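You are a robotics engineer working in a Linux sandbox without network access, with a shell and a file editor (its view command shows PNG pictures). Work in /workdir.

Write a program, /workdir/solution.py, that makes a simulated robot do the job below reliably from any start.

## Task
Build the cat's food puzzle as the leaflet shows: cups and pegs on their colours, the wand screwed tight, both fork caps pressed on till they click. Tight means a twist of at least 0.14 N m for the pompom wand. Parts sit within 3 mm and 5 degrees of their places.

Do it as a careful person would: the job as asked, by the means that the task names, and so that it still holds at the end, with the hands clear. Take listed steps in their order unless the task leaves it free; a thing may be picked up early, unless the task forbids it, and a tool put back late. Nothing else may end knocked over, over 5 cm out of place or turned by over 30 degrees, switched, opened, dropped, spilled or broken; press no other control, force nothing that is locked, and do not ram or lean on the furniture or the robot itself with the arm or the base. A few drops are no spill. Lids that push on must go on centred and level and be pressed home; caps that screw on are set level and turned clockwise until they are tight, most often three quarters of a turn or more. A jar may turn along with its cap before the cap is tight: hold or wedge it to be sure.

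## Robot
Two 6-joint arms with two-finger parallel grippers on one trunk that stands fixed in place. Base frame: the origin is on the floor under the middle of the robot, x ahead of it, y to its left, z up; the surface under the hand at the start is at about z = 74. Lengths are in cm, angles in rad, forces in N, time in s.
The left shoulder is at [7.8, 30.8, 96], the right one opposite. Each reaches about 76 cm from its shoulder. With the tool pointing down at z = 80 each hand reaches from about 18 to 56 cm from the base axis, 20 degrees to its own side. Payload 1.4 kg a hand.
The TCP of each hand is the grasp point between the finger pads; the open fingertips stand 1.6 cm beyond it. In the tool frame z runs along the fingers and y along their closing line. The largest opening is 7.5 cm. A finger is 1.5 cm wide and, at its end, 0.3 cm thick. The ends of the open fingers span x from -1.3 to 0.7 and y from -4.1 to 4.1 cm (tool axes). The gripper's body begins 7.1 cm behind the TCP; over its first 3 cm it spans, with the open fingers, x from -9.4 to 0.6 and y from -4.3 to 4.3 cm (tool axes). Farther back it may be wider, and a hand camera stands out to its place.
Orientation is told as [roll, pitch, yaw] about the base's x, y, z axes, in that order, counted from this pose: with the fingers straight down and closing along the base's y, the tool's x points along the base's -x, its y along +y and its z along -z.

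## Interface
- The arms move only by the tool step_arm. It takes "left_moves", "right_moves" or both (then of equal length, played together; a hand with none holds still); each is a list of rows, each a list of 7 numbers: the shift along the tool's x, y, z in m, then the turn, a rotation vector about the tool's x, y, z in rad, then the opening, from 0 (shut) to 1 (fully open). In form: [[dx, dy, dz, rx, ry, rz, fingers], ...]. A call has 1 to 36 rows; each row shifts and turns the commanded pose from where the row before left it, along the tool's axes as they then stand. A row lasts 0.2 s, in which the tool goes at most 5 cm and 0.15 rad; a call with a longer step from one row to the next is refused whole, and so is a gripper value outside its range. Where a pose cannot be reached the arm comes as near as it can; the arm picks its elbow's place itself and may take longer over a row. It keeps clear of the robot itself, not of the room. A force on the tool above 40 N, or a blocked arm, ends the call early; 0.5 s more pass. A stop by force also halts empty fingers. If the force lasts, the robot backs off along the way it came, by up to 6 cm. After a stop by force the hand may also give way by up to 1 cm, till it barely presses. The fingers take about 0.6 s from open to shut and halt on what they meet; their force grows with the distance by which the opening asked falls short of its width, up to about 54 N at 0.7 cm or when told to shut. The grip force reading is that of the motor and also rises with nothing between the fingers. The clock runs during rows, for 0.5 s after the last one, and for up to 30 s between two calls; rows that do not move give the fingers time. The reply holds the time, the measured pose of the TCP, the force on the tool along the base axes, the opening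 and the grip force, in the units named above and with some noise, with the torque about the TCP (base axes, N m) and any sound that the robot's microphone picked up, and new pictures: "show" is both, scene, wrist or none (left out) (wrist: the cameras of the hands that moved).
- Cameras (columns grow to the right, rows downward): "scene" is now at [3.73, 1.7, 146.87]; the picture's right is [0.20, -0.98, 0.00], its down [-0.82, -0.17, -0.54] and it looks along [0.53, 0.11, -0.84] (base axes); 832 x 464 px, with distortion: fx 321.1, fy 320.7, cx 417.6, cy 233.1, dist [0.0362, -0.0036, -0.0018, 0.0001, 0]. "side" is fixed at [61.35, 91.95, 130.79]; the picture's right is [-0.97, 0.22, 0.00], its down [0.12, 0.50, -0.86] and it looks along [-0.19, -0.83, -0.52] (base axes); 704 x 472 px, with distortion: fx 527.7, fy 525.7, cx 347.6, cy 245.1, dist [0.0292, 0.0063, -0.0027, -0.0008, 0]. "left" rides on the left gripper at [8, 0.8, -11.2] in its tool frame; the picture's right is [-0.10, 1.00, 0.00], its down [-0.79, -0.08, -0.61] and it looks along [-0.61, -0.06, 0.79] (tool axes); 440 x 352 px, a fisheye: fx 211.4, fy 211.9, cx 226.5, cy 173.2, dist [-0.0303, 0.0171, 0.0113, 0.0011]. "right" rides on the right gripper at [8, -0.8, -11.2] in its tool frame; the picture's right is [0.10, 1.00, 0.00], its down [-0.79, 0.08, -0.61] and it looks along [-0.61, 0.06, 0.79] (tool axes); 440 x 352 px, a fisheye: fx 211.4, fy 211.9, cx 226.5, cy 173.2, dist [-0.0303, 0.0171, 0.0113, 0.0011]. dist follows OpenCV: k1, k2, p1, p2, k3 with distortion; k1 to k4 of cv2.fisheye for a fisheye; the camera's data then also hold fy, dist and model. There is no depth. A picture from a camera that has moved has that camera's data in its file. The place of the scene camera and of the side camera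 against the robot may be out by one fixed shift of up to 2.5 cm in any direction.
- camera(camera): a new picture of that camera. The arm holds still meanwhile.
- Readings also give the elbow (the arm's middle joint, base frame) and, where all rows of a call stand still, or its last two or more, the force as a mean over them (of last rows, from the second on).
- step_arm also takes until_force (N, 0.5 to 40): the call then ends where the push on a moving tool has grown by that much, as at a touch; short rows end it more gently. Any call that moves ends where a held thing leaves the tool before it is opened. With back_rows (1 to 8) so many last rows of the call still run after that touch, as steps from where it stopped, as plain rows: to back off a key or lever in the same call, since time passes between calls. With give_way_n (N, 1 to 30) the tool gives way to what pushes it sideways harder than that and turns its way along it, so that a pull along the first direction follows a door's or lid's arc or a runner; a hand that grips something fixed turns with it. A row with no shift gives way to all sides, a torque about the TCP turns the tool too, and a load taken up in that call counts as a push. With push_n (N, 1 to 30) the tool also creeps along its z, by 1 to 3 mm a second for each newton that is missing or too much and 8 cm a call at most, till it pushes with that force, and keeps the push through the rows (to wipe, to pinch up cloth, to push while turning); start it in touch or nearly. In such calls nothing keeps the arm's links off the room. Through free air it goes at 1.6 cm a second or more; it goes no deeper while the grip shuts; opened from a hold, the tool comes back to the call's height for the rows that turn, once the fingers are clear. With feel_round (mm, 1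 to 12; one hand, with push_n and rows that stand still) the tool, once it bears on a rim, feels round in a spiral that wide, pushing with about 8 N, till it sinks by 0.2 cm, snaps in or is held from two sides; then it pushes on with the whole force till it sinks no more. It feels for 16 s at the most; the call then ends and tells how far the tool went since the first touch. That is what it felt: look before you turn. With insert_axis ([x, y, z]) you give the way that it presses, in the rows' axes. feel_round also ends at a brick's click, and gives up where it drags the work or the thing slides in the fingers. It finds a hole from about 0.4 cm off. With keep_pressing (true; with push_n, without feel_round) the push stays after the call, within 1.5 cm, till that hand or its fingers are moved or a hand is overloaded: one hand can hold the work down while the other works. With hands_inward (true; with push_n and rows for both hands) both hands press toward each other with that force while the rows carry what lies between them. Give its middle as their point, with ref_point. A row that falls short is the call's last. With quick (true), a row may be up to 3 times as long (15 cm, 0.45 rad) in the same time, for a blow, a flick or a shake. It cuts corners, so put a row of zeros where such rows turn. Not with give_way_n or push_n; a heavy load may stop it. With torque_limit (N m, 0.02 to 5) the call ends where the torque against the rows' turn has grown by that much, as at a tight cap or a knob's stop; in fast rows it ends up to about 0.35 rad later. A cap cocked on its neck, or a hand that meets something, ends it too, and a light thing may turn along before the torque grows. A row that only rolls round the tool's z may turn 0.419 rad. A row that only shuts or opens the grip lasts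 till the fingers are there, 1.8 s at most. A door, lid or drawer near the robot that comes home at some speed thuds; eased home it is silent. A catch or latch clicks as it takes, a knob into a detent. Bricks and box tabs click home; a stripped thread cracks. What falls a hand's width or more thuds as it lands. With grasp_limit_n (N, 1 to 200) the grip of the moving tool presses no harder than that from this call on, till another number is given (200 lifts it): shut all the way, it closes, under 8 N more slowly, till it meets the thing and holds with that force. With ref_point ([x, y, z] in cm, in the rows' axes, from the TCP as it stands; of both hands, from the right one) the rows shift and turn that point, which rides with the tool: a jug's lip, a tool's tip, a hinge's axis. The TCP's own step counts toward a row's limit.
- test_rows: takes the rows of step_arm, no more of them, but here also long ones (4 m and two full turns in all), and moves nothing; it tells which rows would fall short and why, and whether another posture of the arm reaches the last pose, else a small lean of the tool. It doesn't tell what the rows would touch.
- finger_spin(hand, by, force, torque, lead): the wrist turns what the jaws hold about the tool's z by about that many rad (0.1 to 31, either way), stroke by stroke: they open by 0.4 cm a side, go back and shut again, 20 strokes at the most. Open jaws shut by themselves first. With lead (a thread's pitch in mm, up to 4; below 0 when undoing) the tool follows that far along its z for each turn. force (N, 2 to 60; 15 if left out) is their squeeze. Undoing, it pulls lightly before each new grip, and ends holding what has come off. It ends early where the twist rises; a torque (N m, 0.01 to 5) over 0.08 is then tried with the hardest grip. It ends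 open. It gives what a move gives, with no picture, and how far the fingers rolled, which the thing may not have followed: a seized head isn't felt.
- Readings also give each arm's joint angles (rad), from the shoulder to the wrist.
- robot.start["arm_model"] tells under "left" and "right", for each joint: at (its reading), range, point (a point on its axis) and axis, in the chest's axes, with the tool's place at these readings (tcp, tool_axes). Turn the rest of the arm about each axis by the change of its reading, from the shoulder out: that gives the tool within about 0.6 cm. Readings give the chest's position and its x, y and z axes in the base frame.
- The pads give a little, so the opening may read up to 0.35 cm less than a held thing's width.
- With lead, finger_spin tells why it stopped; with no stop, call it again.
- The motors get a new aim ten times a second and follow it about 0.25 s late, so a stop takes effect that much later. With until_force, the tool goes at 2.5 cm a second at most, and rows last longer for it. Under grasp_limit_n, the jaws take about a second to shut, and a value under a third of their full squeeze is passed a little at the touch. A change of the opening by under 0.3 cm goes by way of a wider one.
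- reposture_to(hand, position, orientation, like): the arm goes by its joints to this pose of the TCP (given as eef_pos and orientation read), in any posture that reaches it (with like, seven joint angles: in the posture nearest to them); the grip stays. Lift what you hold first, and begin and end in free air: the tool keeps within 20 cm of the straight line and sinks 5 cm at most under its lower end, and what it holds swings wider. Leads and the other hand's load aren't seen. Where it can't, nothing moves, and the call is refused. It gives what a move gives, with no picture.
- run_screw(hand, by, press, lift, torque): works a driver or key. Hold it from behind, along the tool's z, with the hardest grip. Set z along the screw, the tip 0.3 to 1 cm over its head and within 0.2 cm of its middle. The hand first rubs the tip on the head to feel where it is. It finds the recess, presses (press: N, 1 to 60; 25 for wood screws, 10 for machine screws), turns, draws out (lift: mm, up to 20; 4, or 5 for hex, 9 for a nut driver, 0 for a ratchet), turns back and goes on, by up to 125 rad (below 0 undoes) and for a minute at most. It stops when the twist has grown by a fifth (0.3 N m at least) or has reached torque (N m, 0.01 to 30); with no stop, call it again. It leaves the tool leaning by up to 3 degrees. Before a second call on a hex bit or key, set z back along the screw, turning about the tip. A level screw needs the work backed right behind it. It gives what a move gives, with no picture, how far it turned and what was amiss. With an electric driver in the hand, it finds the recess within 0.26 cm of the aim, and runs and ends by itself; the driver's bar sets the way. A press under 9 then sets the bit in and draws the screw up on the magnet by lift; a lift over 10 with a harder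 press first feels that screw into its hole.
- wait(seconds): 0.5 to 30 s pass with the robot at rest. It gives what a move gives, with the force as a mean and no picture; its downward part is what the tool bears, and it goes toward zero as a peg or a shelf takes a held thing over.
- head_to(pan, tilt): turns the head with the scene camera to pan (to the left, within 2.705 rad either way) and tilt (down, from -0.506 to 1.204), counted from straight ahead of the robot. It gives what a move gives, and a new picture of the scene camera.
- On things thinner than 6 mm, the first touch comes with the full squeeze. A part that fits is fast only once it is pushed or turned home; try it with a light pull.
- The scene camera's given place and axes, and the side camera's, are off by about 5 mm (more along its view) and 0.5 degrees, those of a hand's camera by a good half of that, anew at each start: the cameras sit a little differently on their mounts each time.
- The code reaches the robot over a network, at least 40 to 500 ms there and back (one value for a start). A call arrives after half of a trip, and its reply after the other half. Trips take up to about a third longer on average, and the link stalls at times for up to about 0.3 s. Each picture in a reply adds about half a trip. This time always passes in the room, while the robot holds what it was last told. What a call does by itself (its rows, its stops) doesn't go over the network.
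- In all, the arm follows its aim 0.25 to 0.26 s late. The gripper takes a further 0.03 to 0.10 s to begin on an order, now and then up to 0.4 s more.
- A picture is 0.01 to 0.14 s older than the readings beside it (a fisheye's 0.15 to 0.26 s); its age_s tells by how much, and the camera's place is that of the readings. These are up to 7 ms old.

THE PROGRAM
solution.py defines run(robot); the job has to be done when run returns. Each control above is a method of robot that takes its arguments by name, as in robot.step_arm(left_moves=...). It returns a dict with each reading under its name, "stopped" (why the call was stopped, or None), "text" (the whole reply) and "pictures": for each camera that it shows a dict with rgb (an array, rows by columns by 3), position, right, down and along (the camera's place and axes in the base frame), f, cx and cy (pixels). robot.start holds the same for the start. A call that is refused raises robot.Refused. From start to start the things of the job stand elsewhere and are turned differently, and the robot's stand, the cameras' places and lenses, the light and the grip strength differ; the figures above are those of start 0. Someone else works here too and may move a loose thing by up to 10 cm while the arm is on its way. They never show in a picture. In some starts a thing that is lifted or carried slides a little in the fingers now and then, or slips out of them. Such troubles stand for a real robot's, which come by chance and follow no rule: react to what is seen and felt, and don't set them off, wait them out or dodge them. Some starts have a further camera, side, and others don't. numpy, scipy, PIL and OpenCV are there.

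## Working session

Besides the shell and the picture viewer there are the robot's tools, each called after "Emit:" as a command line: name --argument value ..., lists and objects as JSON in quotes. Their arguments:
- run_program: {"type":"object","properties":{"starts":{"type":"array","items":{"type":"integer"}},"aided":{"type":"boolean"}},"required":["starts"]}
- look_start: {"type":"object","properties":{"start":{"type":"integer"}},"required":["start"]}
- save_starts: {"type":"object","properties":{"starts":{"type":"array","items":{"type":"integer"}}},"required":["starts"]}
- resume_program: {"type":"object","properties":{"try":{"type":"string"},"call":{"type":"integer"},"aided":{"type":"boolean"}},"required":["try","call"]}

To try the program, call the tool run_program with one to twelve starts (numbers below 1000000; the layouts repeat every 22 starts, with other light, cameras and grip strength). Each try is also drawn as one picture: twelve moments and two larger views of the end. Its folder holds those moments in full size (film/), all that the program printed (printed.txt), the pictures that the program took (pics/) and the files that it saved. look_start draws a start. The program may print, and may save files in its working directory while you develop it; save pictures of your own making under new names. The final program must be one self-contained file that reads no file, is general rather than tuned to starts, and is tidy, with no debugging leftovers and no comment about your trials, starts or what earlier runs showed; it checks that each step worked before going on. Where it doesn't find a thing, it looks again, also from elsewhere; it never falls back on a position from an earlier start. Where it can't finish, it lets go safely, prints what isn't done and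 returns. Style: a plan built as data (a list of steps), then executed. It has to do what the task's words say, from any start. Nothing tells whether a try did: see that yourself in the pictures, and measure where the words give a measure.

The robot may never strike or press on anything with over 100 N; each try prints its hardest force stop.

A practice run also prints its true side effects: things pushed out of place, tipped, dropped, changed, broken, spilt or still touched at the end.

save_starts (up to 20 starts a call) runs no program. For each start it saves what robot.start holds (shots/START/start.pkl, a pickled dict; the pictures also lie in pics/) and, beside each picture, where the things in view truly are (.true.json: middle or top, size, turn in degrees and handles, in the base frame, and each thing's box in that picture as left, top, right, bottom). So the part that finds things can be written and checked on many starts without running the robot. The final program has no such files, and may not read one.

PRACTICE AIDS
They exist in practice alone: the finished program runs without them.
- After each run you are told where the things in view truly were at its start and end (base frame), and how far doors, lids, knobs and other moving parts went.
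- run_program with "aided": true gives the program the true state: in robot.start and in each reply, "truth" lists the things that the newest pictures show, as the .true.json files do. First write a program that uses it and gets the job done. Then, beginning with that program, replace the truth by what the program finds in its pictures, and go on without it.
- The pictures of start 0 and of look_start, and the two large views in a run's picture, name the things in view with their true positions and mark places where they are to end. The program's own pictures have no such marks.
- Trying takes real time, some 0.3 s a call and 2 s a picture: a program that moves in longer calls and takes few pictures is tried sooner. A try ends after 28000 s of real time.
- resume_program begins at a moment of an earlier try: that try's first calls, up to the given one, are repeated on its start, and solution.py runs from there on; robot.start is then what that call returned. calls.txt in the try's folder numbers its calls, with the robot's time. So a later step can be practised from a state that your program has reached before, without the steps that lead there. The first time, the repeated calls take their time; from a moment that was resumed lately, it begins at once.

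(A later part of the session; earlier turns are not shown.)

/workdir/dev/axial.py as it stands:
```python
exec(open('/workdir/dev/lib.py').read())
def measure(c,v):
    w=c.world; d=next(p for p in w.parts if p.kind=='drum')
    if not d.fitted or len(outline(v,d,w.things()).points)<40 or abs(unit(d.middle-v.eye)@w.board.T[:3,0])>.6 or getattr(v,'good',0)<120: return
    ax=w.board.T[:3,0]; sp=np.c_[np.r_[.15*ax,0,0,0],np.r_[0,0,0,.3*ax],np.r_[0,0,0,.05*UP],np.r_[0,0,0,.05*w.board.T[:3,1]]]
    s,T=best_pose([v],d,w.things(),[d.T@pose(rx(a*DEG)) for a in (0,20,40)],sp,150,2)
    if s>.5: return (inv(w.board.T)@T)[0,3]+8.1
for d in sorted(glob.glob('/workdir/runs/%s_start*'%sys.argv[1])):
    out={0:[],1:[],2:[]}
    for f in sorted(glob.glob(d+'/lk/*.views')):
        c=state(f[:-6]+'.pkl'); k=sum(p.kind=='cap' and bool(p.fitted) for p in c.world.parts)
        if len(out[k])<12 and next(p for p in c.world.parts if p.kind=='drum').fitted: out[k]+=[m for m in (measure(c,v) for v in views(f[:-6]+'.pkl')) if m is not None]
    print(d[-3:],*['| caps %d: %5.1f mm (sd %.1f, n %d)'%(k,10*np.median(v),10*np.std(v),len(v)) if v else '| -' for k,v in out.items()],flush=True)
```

```bash
cd /workdir && for d in runs/044_*; do echo $d $(grep -a -B1 "= tighten True" $d/say.txt|head -1|cut -c1-260); done; python3 dev/endv.py 044 134 139 v/e044a.png; python3 dev/endv.py 044 140 145 v/e044b.png; cat dev/endv.py
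```

```text
runs/044_start134 183 441s mv lag [ 3.02 0.9 -1.92] F [-0.4, 0.4, 1.6] Tq [-0.23, 0.06, 0.35] w 2.61 37.3
runs/044_start135 154 437s mv lag [ 0.15 -0.34 0.5 ] F [1.3, -3.2, 0.2] Tq [-0.02, 0.01, 0.32] w 2.58 36.3
runs/044_start136 121 362s mv lag [ 0.08 -0.01 -0.1 ] F [2.1, 1.0, 0.4] Tq [0.0, 0.1, 0.48] w 2.55 40.1
runs/044_start137 142 371s mv lag [-2.7 -2.06 0.25] F [3.2, -1.6, -2.4] Tq [-0.07, -0.01, 0.31] w 2.56 34.8
runs/044_start138 134 332s mv lag [-4. -1.62 1.06] F [4.6, 1.8, -1.0] Tq [-0.1, -0.01, 0.33] w 2.56 33.9
runs/044_start139 144 356s mv lag [ 0.94 -1.49 -0.03] F [2.2, 0.6, -0.6] Tq [-0.05, 0.0, 0.43] w 2.59 37.6
runs/044_start140 97 268s mv lag [-0.25 0.42 0.18] F [-1.5, -1.2, 0.2] Tq [0.04, -0.09, 0.51] w 2.62 41.2
runs/044_start141 115 344s mv lag [-2.03 -0.91 0.58] F [2.6, -1.8, -0.1] Tq [0.01, -0.01, 0.57] w 2.61 38.8
runs/044_start142 145 375s mv lag [ 2.28 -0.24 -0.49] F [2.6, -1.7, 1.1] Tq [0.01, -0.03, 0.46] w 2.6 33.3
runs/044_start143 143 432s mv lag [ 0.64 -1.96 -0.46] F [2.0, -0.4, 0.7] Tq [0.06, -0.1, 0.38] w 2.58 34.2
runs/044_start144 126 345s mv lag [ 1.2 -0.51 -0.26] F [1.1, -2.0, 0.5] Tq [0.09, 0.02, 0.42] w 2.62 34.7
runs/044_start145 85 275s mv lag [-1.17 -0.28 0.46] F [1.1, -0.9, -0.3] Tq [-0.09, 0.06, 0.44] w 2.59 35.6
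# endv.py RUN FROM TO : the purple drum's surroundings in the last wrist pictures of each try
import sys,glob,cv2,numpy as np
rows=[]
for d in sorted(glob.glob('/workdir/runs/%s_start*'%sys.argv[1]))[int(sys.argv[2]):int(sys.argv[3])]:
    fs=sorted([f for f in glob.glob(d+'/pics/*.png') if 'left' in f or 'right' in f],key=lambda f:int(f.split('/')[-1].split('_')[0]))[-4:]
    ims=[]
    for f in fs:
        im=cv2.imread(f)[::-1,::-1].copy(); h=cv2.cvtColor(im,cv2.COLOR_BGR2HSV)
        m=cv2.erode(np.uint8((h[...,0]>125)&(h[...,0]<150)&(h[...,1]>80)&(h[...,2]>50)),np.ones((3,3))); ys,xs=np.nonzero(m)
        if len(xs)<20: continue
        r=int(np.clip(1.7*len(xs)**.5,45,130)); x,y=int(np.median(xs))+200,int(np.median(ys))+200
        c=cv2.resize(cv2.copyMakeBorder(im,200,200,200,200,0)[y-r:y+r,x-r:x+r],(320,320),interpolation=cv2.INTER_CUBIC)
        cv2.putText(c,d.split('start')[1],(3,16),0,.6,(0,255,255),2); ims.append((len(xs),c))
    rows+=[c for _,c in sorted(ims,key=lambda e:-e[0])[:2]]
while len(rows)%4: rows.append(rows[0]*0)
cv2.imwrite('/workdir/v/a.png' if len(sys.argv)<5 else sys.argv[4],np.vstack([np.hstack(rows[i:i+4]) for i in range(0,len(rows),4)]))Traceback (most recent call last):
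  File "/workdir/dev/endv.py", line 16, in <module>
    cv2.imwrite('/workdir/v/a.png' if len(sys.argv)<5 else sys.argv[4],np.vstack([np.hstack(rows[i:i+4]) for i in range(0,len(rows),4)]))
                                                                       ~~~~~~~~~^^^^^^^^^^^^^^^^^^^^^^^^^^^^^^^^^^^^^^^^^^^^^^^^^^^^^^^^
    return _nx.concatenate(arrs, 0, dtype=dtype, casting=casting)
           ~~~~~~~~~~~~~~~^^^^^^^^^^^^^^^^^^^^^^^^^^^^^^^^^^^^^^^
ValueError: need at least one array to concatenate
Traceback (most recent call last):
  File "/workdir/dev/endv.py", line 16, in <module>
    cv2.imwrite('/workdir/v/a.png' if len(sys.argv)<5 else sys.argv[4],np.vstack([np.hstack(rows[i:i+4]) for i in range(0,len(rows),4)]))
                                                                       ~~~~~~~~~^^^^^^^^^^^^^^^^^^^^^^^^^^^^^^^^^^^^^^^^^^^^^^^^^^^^^^^^
ValueError: need at least one array to concatenate
```

```bash
cd /workdir && python3 dev/endv.py 044 0 6 v/e044a.png; python3 dev/endv.py 044 6 12 v/e044b.png; ls runs/044_start134; cat runs/044_start134/printed.txt | head; python3 dev/axial.py 044 2>&1 | tail -30
```

```text
calls.txt
film
film.png
lk
o
pics
printed.txt
say.txt
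solution.py
st
the puzzle is built
134 | caps 0:  -1.0 mm (sd 0.8, n 5) | caps 1:  -0.3 mm (sd 1.0, n 4) | caps 2:   1.1 mm (sd 2.1, n 9)
135 | caps 0:   2.3 mm (sd 2.4, n 5) | caps 1:   6.4 mm (sd 0.5, n 2) | caps 2:  -1.7 mm (sd 1.0, n 12)
136 | caps 0:  -0.0 mm (sd 0.0, n 1) | caps 1:   1.1 mm (sd 0.8, n 4) | caps 2:   0.4 mm (sd 2.0, n 12)
137 | caps 0:   1.2 mm (sd 0.0, n 3) | caps 1:   1.0 mm (sd 1.0, n 2) | caps 2:   0.6 mm (sd 1.8, n 12)
138 | caps 0:   5.3 mm (sd 0.3, n 4) | caps 1:  -4.4 mm (sd 0.0, n 1) | caps 2:  -1.4 mm (sd 1.2, n 12)
139 | caps 0:  -0.2 mm (sd 2.1, n 4) | - | caps 2:   0.1 mm (sd 0.9, n 12)
140 | caps 0:   9.7 mm (sd 0.3, n 2) | caps 1:   2.7 mm (sd 2.5, n 4) | caps 2:   1.2 mm (sd 2.0, n 12)
141 | caps 0:   4.8 mm (sd 0.2, n 2) | - | caps 2:  -0.5 mm (sd 0.9, n 12)
142 | caps 0:   2.3 mm (sd 0.5, n 2) | caps 1:  -1.1 mm (sd 0.8, n 5) | caps 2:  -0.4 mm (sd 1.7, n 12)
143 | caps 0:  -2.4 mm (sd 0.4, n 3) | caps 1:  -2.5 mm (sd 0.0, n 1) | caps 2:   0.4 mm (sd 1.2, n 12)
144 | caps 0:   3.6 mm (sd 1.8, n 9) | caps 1:   6.4 mm (sd 0.5, n 3) | caps 2:  -2.1 mm (sd 2.6, n 12)
145 | caps 0:   1.2 mm (sd 0.0, n 1) | caps 1:  -2.6 mm (sd 1.4, n 6) | caps 2:  -0.4 mm (sd 1.6, n 12)
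```

View /workdir/v/e044a.png

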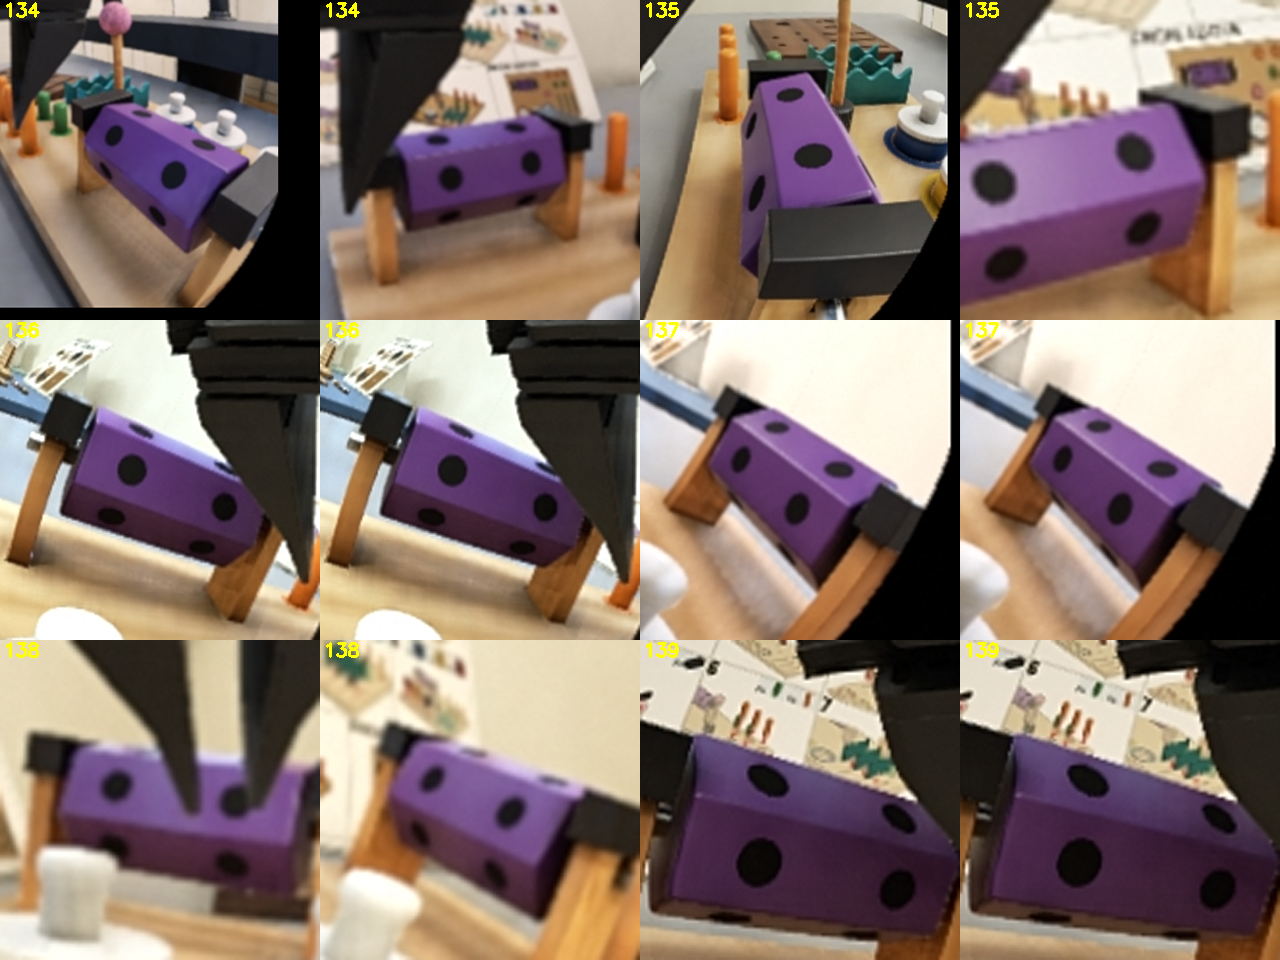

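View /workdir/v/e044b.png

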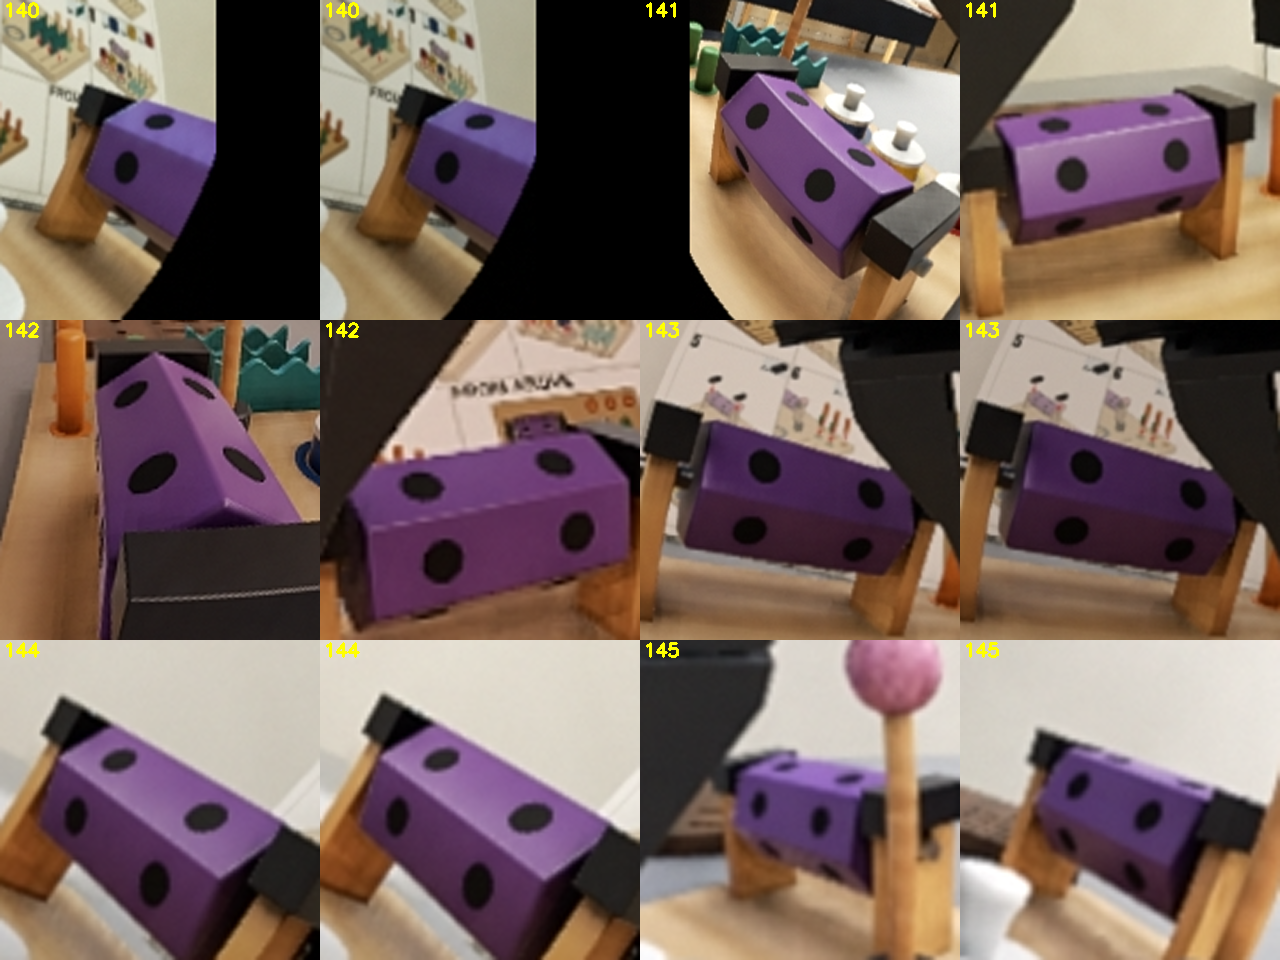

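View /workdir/runs/044_start140/film.png

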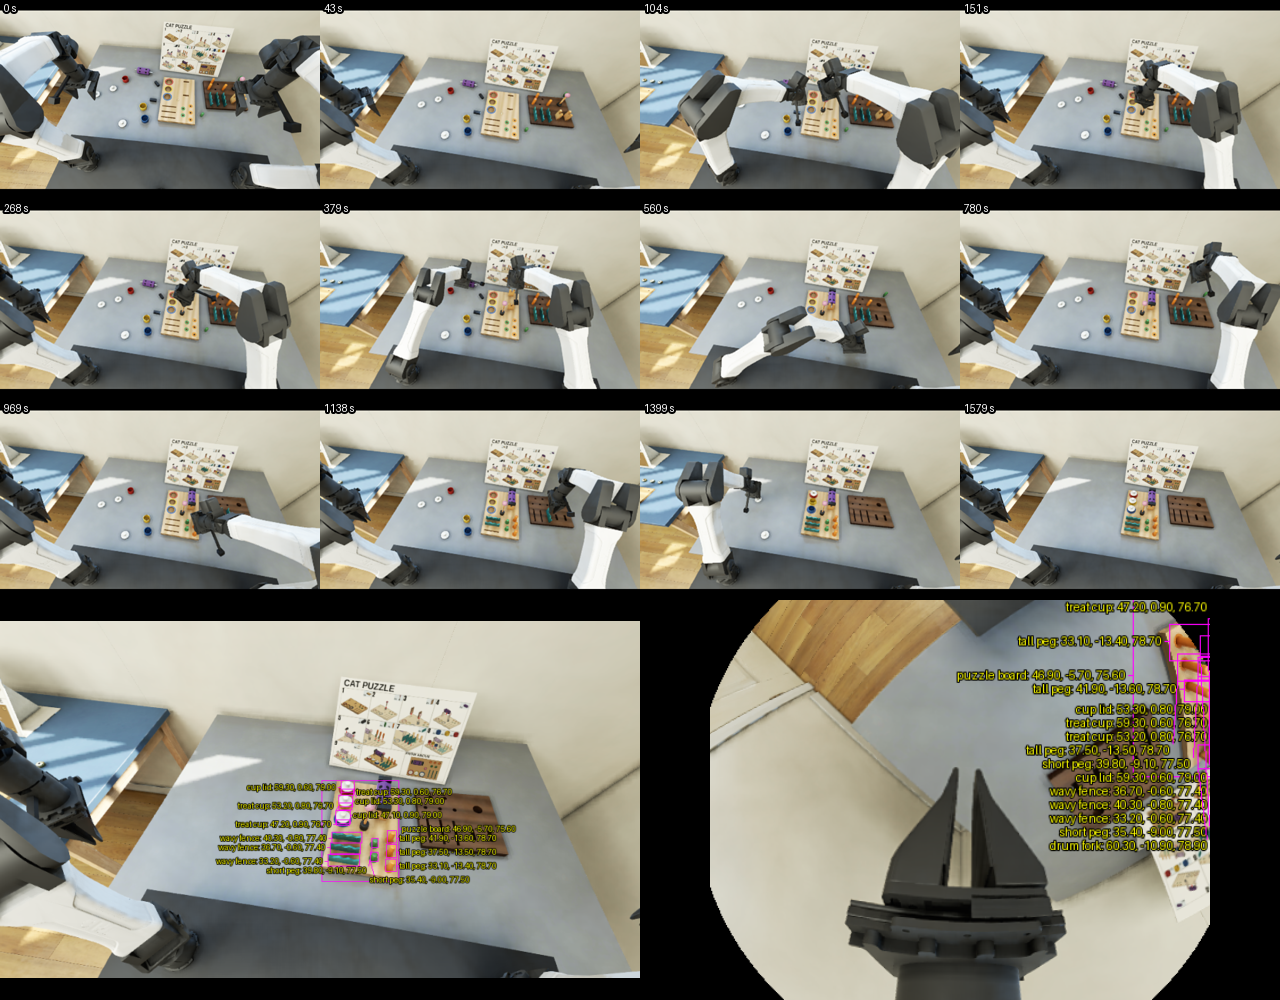

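```bash
cd /workdir && awk '$1>=330 && $1<=385' runs/044_start144/say.txt | cut -c1-170; echo; awk '$1>=560 && $1<=582' runs/044_start137/say.txt | cut -c1-200
```

```text
 330  746s    = look r good 117 bias [-0.1 0.0 -0.1]d [0.5 -0.8 -1.1]mm
 330  746s    = look l good 437 bias [0.1 0.0 0.2]d [0.4 2.3 -0.3]mm
 330  746s    = still_there True 0.48 off [5.3 -0.8 0.1]d [0.4 2.7 -1.1]mm
 333  757s    = look l good 193 bias [0.0 0.2 -0.0]d [-1.1 0.4 -0.5]mm
 333  757s    = best_pose score 0.75 off 2.5 cos 0.02 far 17
 334  764s    = look l good 259 bias [0.1 -0.1 -0.1]d [0.1 0.2 -0.0]mm
 334  764s    = best_pose score 0.59 off 1.4 cos 0.04 far 15
 334  764s   = drum_offset 2.0 mm
 334  764s   slide_drum 
 335  771s    = look l good 245 bias [-0.0 -0.0 -0.1]d [-0.1 -0.2 0.3]mm
 339  776s    = reach_in miss [-0.0 0.1 -0.3]d [0.2 0.1 -0.4]mm
 340  779s    mv lag [-1.46 -0.64  3.26] F [-1.3, 0.4, 0.2] Tq [0.01, 0.01, 0.03] w 4.79 14.6 
 340  779s    = look l good 238 bias [0.0 -0.1 -0.0]d [0.4 0.3 -0.1]mm
 342  780s    = look l good 238 bias [-0.0 -0.1 -0.1]d [0.3 -0.7 0.0]mm
 348  786s    = look l good 248 bias [0.0 -0.1 0.1]d [0.5 0.8 0.2]mm
 351  792s    = look l good 200 bias [-0.0 0.2 -0.1]d [-1.1 -0.6 -0.4]mm
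 351  792s    = best_pose score 0.78 off -4.2 cos 0.01 far 17
 352  800s    = look l good 269 bias [0.1 -0.0 -0.1]d [0.1 0.0 -0.1]mm
 352  800s    = best_pose score 0.65 off -4.5 cos 0.04 far 15
 352  800s   = drum_offset -4.4 mm
 352  800s   slide_drum 
 353  807s    = look l good 249 bias [-0.0 -0.0 -0.2]d [-0.2 -0.9 0.2]mm
 357  812s    = reach_in miss [-0.1 0.0 0.2]d [0.2 0.2 0.0]mm
 358  814s    mv lag [-1.57 -1.01  2.21] F [0.0, 0.5, 0.4] Tq [0.02, 0.01, -0.02] w 4.82 12.3 
 358  814s    = look l good 243 bias [0.0 -0.1 -0.1]d [0.4 -0.2 0.2]mm
 361  817s    = look l good 229 bias [0.0 -0.1 0.1]d [0.7 1.2 0.3]mm
 365  821s    = look l good 226 bias [-0.0 -0.1 0.1]d [0.7 1.0 0.5]mm
 368  828s    = look l good 198 bias [-0.0 0.1 -0.1]d [-0.9 -0.5 -0.2]mm
 368  828s    = best_pose score 0.68 off -3.3 cos 0.01 far 17
 369  836s    = look l good 277 bias [0.1 -0.0 -0.2]d [-0.3 -0.9 -0.2]mm
 369  836s    = best_pose score 0.57 off -2.7 cos 0.02 far 15
 369  836s   = drum_offset -3.0 mm
 369  836s   slide_drum 
 370  842s    = look l good 242 bias [-0.0 -0.0 -0.2]d [-0.4 -1.3 0.6]mm
 374  848s    = reach_in miss [0.1 0.2 0.2]d [0.7 0.3 -1.0]mm
 375  850s    mv lag [-1.5  -0.34  2.6 ] F [0.4, -0.4, 1.7] Tq [0.06, -0.02, -0.05] w 4.82 16.1 
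 375  850s    = look l good 242 bias [-0.0 -0.1 -0.1]d [0.2 -0.5 0.2]mm
 378  853s    = look l good 237 bias [-0.0 -0.1 0.1]d [0.5 0.8 0.4]mm
 380  855s    = look l good 229 bias [-0.0 -0.1 0.1]d [0.7 0.8 0.5]mm
 382  858s  carry_out ======== pegs
 382  858s   = next_carry green short peg at (37.3 -36.3 74.0 y0 l0) right g5 t30 w1.6 -> board(7.0 3.6 1.2 y0 l0) (1s cpu; total cpu 49 wall 1022)
 382  858s   pick short peg
 383  864s    = look r good 104 bias [0.2 0.0 -0.2]d [-0.3 0.0 -0.2]mm
 383  864s    = spot 0.91 moved [0.0 0.0 0.0]d [1.7 -1.0 -1.7]mm
 385  867s    = reach_in miss [-0.2 -0.1 0.3]d [-0.2 -0.3 1.2]mm

 560 1292s    mv lag [ 0.19 -1.82  0.85] F [0.6, 0.2, 0.4] Tq [0.04, -0.04, 0.02] w 0.52 55.2 
 561 1294s   picked lag [-0.23 -2.14  2.49] F [1.6, -1.5, -0.3] Tq [-0.06, 0.01, -0.01] w 0.52 55.0 
 561 1294s   press_in tilt 20 view 0.06 0.84 room 5.9 gap 0.4
 565 1304s     = ask_to_watch far 24 along 0.80 cpu 0.2
 565 1304s     = look r good 106 bias [0.0 -0.1 0.0]d [0.3 0.3 0.8]mm
 566 1306s     = look l good 233 bias [0.0 0.0 0.1]d [-0.1 0.5 -0.4]mm
 566 1306s     = look_at_load 32/46 33/51 moved [-0.3 1.1 0.3]d [0.1 -0.1 -1.1]mm
 568 1309s     LOOKFAIL right the board is not where it was
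 569 1311s     = look l good 174 bias [-0.0 -0.0 0.1]d [0.5 0.7 -0.3]mm
 569 1311s     = look_at_load 30/47 moved [0.2 -0.4 -0.4]d [0.3 0.7 -0.1]mm
 573 1315s    = hover [0.1 0.1 0.1]d [0.4 0.4 16.5]mm
 574 1316s     dn [0.0 0.2 0.1]d [-0.4 -0.3 15.0]mm lag [ 0.33 -1.56 -1.54] F [0.5, -0.1, 0.8] Tq [0.01, 0.04, -0.03] w 0.52 54.5 
 575 1318s     dn [-0.0 0.2 0.1]d [-0.3 -0.3 15.0]mm lag [ 0.5  -1.63 -4.24] F [0.3, 0.2, 0.0] Tq [0.01, -0.01, 0.01] w 0.52 54.9 
 575 1318s    = sink_straight [-0.0 0.2 0.1]d [-0.3 -0.3 15.0]mm F0
 576 1319s       ~ step_arm left hand out of reach, approached as far as the arm can: row 4 (row 4: the arm would meet the other arm; short by 0.4 cm and 0.0 rad)
 576 1319s   recover !!!! Trouble: the hand with the fence was stopped
 576 1319s    print trouble: the hand with the fence was stopped
 577 1321s   press_in tilt 21 view 0.06 0.85 room 9.3 gap 0.5
 582 1335s     = ask_to_watch far 24 along 0.85 cpu 0.4
 582 1335s     = look r good 130 bias [-0.1 -0.1 0.2]d [0.0 1.3 -0.1]mm
```

```bash
cd /workdir && cat src/j_main.py
```

```text
# ----------------------------------------------------------------------------- the plan


@dataclass(eq=False)
class Place:
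    """Where a part belongs on the board, how deep it goes in there, and the ways it may come in."""
    kind: str
    local: np.ndarray
    depth: float
    ways: tuple = ((),)
    colour: str = None

    def seats(self, board):
        return [Seat(self.local, board, self.depth, via=way) for way in self.ways]

    def takes(self, part):
        return part.kind == self.kind and self.colour in (None, part.colour)


@dataclass
class Step:
    """One step of the leaflet, with the skill that fastens its parts, the steps that it builds on and what is seen to afterwards."""
    name: str
    fasten: object
    places: list
    needs: tuple = ()
    finish: object = None


PLAN = [
    Step("wand", screw_on, [Place("wand", at(*STUD, BOARD_TOP), 0.7, [WAND_WAY])]),
    Step("forks", press_in, [Place("fork", at(*p, SUNK), 1.2) for p in FORK_SLOTS[::-1]]),
    Step("drum", press_in, [Place("drum", at(*np.mean(FORK_SLOTS, 0), SUNK + 5.95), 1.9)], ("forks",)),
    Step("caps", clip_on, [Place("cap", at(*p, SUNK + 7.4 - CAP_SINKS), CAP_SINKS, [hook.poses(CAP_SINKS) for hook in cap_hooks(outward)])
                           for p, outward in zip(FORK_SLOTS, (-1, 1))], ("drum",), centre_drum),
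    Step("pegs", press_in, [Place(kind, at(*p, SUNK), 1.2)
                            for kind, colour in (("short peg", "green"), ("tall peg", "orange")) for p in PEG_HOLES[colour]]),
    Step("fences", press_in, [Place("fence", at(*p, SUNK), 1.2) for p in FENCE_SLOTS]),
    Step("cups", press_in, [Place("cup", at(*p, SUNK), 1.2, colour=colour) for colour, p in CUP_WELLS.items()]),
    Step("lids", press_in, [Place("lid", at(*p, SUNK + 2.3), 0.7) for p in CUP_WELLS.values()], ("cups",), centre_drum),
]


def open_places(world, step):
    return [place for place in step.places if all(part.fitted is not place for part in world.parts)]


def cramp(world, place, others=()):
    """How hard it is to bring a part into a place, once some others are filled."""
    grasps, things = GRASPS[place.kind], [t for t in world.obstacles() if t.carrier is not None or t not in world.parts]
    things += [Thing(p.kind, SHAPES[p.kind], "wood", world.board.T @ p.local) for p in others if p is not place]
    return min(Choice(world, side, place.kind, seat, grasps, things).best([g.cost for g in grasps])[0]
               for side in SIDE for seat in place.seats(world.board))


def next_carry(cell, places):
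    """Chooses a place, a part for it and the first leg of its way there. Places that others would hem in come first."""
    world, options = cell.world, [(np.inf, None, None, None)]
    planners = ((3.0, functools.partial(route, carries=(1,))), (6.5, route), (11.0, route_by_hand_over), (11.0, raking_route), (16.0, makeshift_route))
    for place in sorted((p for p in places if np.isfinite(cramp(world, p))), key=lambda p: -max(2.0, cramp(world, p, places))):
        pairs = [(part, seat) for part in world.parts if place.takes(part) and not part.fitted and part.T is not None
                 for seat in place.seats(world.board) if is_free(world, seat, part)]
        for enough, planner in planners:
            for part, seat in pairs:
                cost, legs = planner(world, part, seat, cell.shunned)
                if legs:
                    options.append((cost, place, part, legs[0]))
            if min(cost for cost, *_ in options) < enough:
                return min(options, key=lambda entry: entry[0])[1:]
    return min(options, key=lambda entry: entry[0])[1:]


def destination(world, arm, seats):
    """The best of the seats for the part as it sits in the fingers, and the part's turn in it; nothing if none will do."""
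    part, grasp, options = arm.held, Grasp(inv(arm.grip), arm.width, LET_GO), [(np.inf, None)]
    for seat in seats:
        choice = Choice(world, arm.side, part.kind, seat, [grasp], world.obstacles(without=[part]))
        cost, _, s = choice.best()
        options.append((cost + seat.cost, (seat, inv(seat.T) @ choice.variants[s])))
    return min(options, key=lambda entry: entry[0])[1]


def put_down(world, arm, seats):
    """Brings the held part to the best of the seats. In a place of the plan, it is fastened."""
    part, arm.planned, (seat, turn) = arm.held, arm.grip, destination(world, arm, seats)
    place, skill = next(((place, step.fasten) for step in PLAN for place in step.places
                         if place.takes(part) and np.array_equal(place.local, seat.local)), (None, press_in if seat.depth else set_down))
    skill(arm, seat, turn)
    part.fitted = place
    let_go(world, arm, seat, turn)


def recover(cell, trouble, wanted=()):
    """Draws the hands back and takes stock."""
    print("trouble:", trouble)
    for part in cell.world.parts:
        if part.T is not None and part.carrier is None:
            part.put(raised(part.T, max(0.0, TABLE - apply(part.T, part.shape.corners)[:, 2].min())))
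    if not isinstance(trouble, Changed):
        try:
            for arm in cell.arms.values():
                if clearance(arm.balls(arm.tool()), arm.obstacles()) < 1.0:
                    arm.rise(4)
            if not cell.loaded_arm():
                cell.review(wanted)
        except Trouble as more:
            print("trouble:", more)


def empty_hands(cell, wanted):
    """Puts down whatever a hand still holds, at last just anyhow."""
    for attempt in range(6):
        world, arm = cell.world, cell.loaded_arm()
        if arm is None:
            break
        try:
            seats = [seat for seat in resting_places(world, arm.held) if attempt < 2 or not seat.depth]
            if attempt < 4 and destination(world, arm, seats):
                put_down(world, arm, seats)
            else:
                shed(world, arm)
            cell.review(wanted)
        except Trouble as trouble:
            recover(cell, trouble, wanted)


def carry(cell, part, leg, place=None):
    """Picks a part up and takes it one leg on its way, perhaps to a place, minding how it slides in the fingers."""
    world, arm, handed = cell.world, cell.arms[leg.side], leg.handed
    if not leg.grasp.width:
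        rake(cell, part, leg)
        return cell.review([part.kind])
    pick(cell, part, leg)
    if leg.seat is None:
        shed(world, arm)
        return cell.review([part.kind])
    seats = place.seats(world.board) if place and leg.seat.local is place.local else [leg.seat]
    for _ in range(5):
        with contextlib.suppress(Changed):
            if not handed and not destination(world, arm, seats):
                spares = resting_places(world, part)
                handed = not destination(world, arm, spares)
                seats = spares
            if handed:
                seats, arm, handed = [hand_over(world, arm, seats)], arm.partner, False
            else:
                return put_down(world, arm, seats)


def bring_board_near(cell, stuck=()):
    """Draws the board to where the arms can reach its open places, and away from stuck parts. Loose parts in its way are set aside first."""
    world = cell.world
    jobs = [(place.kind, place.seats(world.board)) for step in PLAN for place in open_places(world, step) if place.kind != "lid"]
    for _ in range(4):
        drag = best_drag(world, jobs, [part for part in stuck if part.T is not None], cell.shunned)
        if drag is None:
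            break
        try:
            for part in in_the_way(world, drag[2]):
                if leg := way_aside(world, part, cell.shunned):
                    carry(cell, part, leg)
            if not cell.loaded_arm() and not in_the_way(world, drag[2]):
                drag_board(cell, *drag)
        except Trouble as trouble:
            recover(cell, trouble, KINDS)
        empty_hands(cell, KINDS)


def carry_out(cell, step):
    """Brings the step's parts to their places, one carry after the other."""
    world, mishaps, wanted = cell.world, 0, {place.kind for place in step.places}
    if any(cramp(world, place) > 5.5 for place in open_places(world, step)):
        bring_board_near(cell)
    for _ in range(4 + 5 * len(step.places)):
        empty_hands(cell, wanted)
        places = open_places(world, step)
        if not places or mishaps > 7 or cell.loaded_arm() or cell.is_late():
            break
        place, part, leg = next_carry(cell, places)
        try:
            if leg is None:
                mishaps += 2
                bring_board_near(cell, [part for part in world.parts if part.carrier is None and any(place.takes(part) for place in places)])
                raise Trouble(f"no way to get at a part for the {step.name}")
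            carry(cell, part, leg, place)
            if part.fitted:
                mishaps, cell.shunned = 0, []
        except Trouble as trouble:
            mishaps += 1
            if leg and cell.loaded_arm():
                cell.shunned.append((leg.side, leg.grasp))
            recover(cell, trouble, wanted)
    empty_hands(cell, wanted)
    try:
        if step.finish and not cell.loaded_arm():
            step.finish(cell)
    except Trouble as trouble:
        recover(cell, trouble)


def build(cell):
    """Takes the steps in their order, looks the work over, and makes good what is amiss."""
    for _ in range(2):
        for step in PLAN:
            if not any(open_places(cell.world, other) for other in PLAN if other.name in step.needs):
                carry_out(cell, step)
        with contextlib.suppress(Trouble):
            cell.inspect()
        if all(part.fitted for part in cell.world.parts) or cell.is_late():
            break
        cell.shunned = []
        recover(cell, Trouble("not every part is in its place"), KINDS)


def run(robot):
    cell = Cell(robot)
    try:
        cell.survey()
        bring_board_near(cell)
        build(cell)
        cell.park()
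    except (Trouble, robot.Refused) as trouble:
        print("giving up:", trouble)
    missing = [step.name for step in PLAN if open_places(cell.world, step)]
    print("not done: " + ", ".join(missing) if missing else "the puzzle is built")
```

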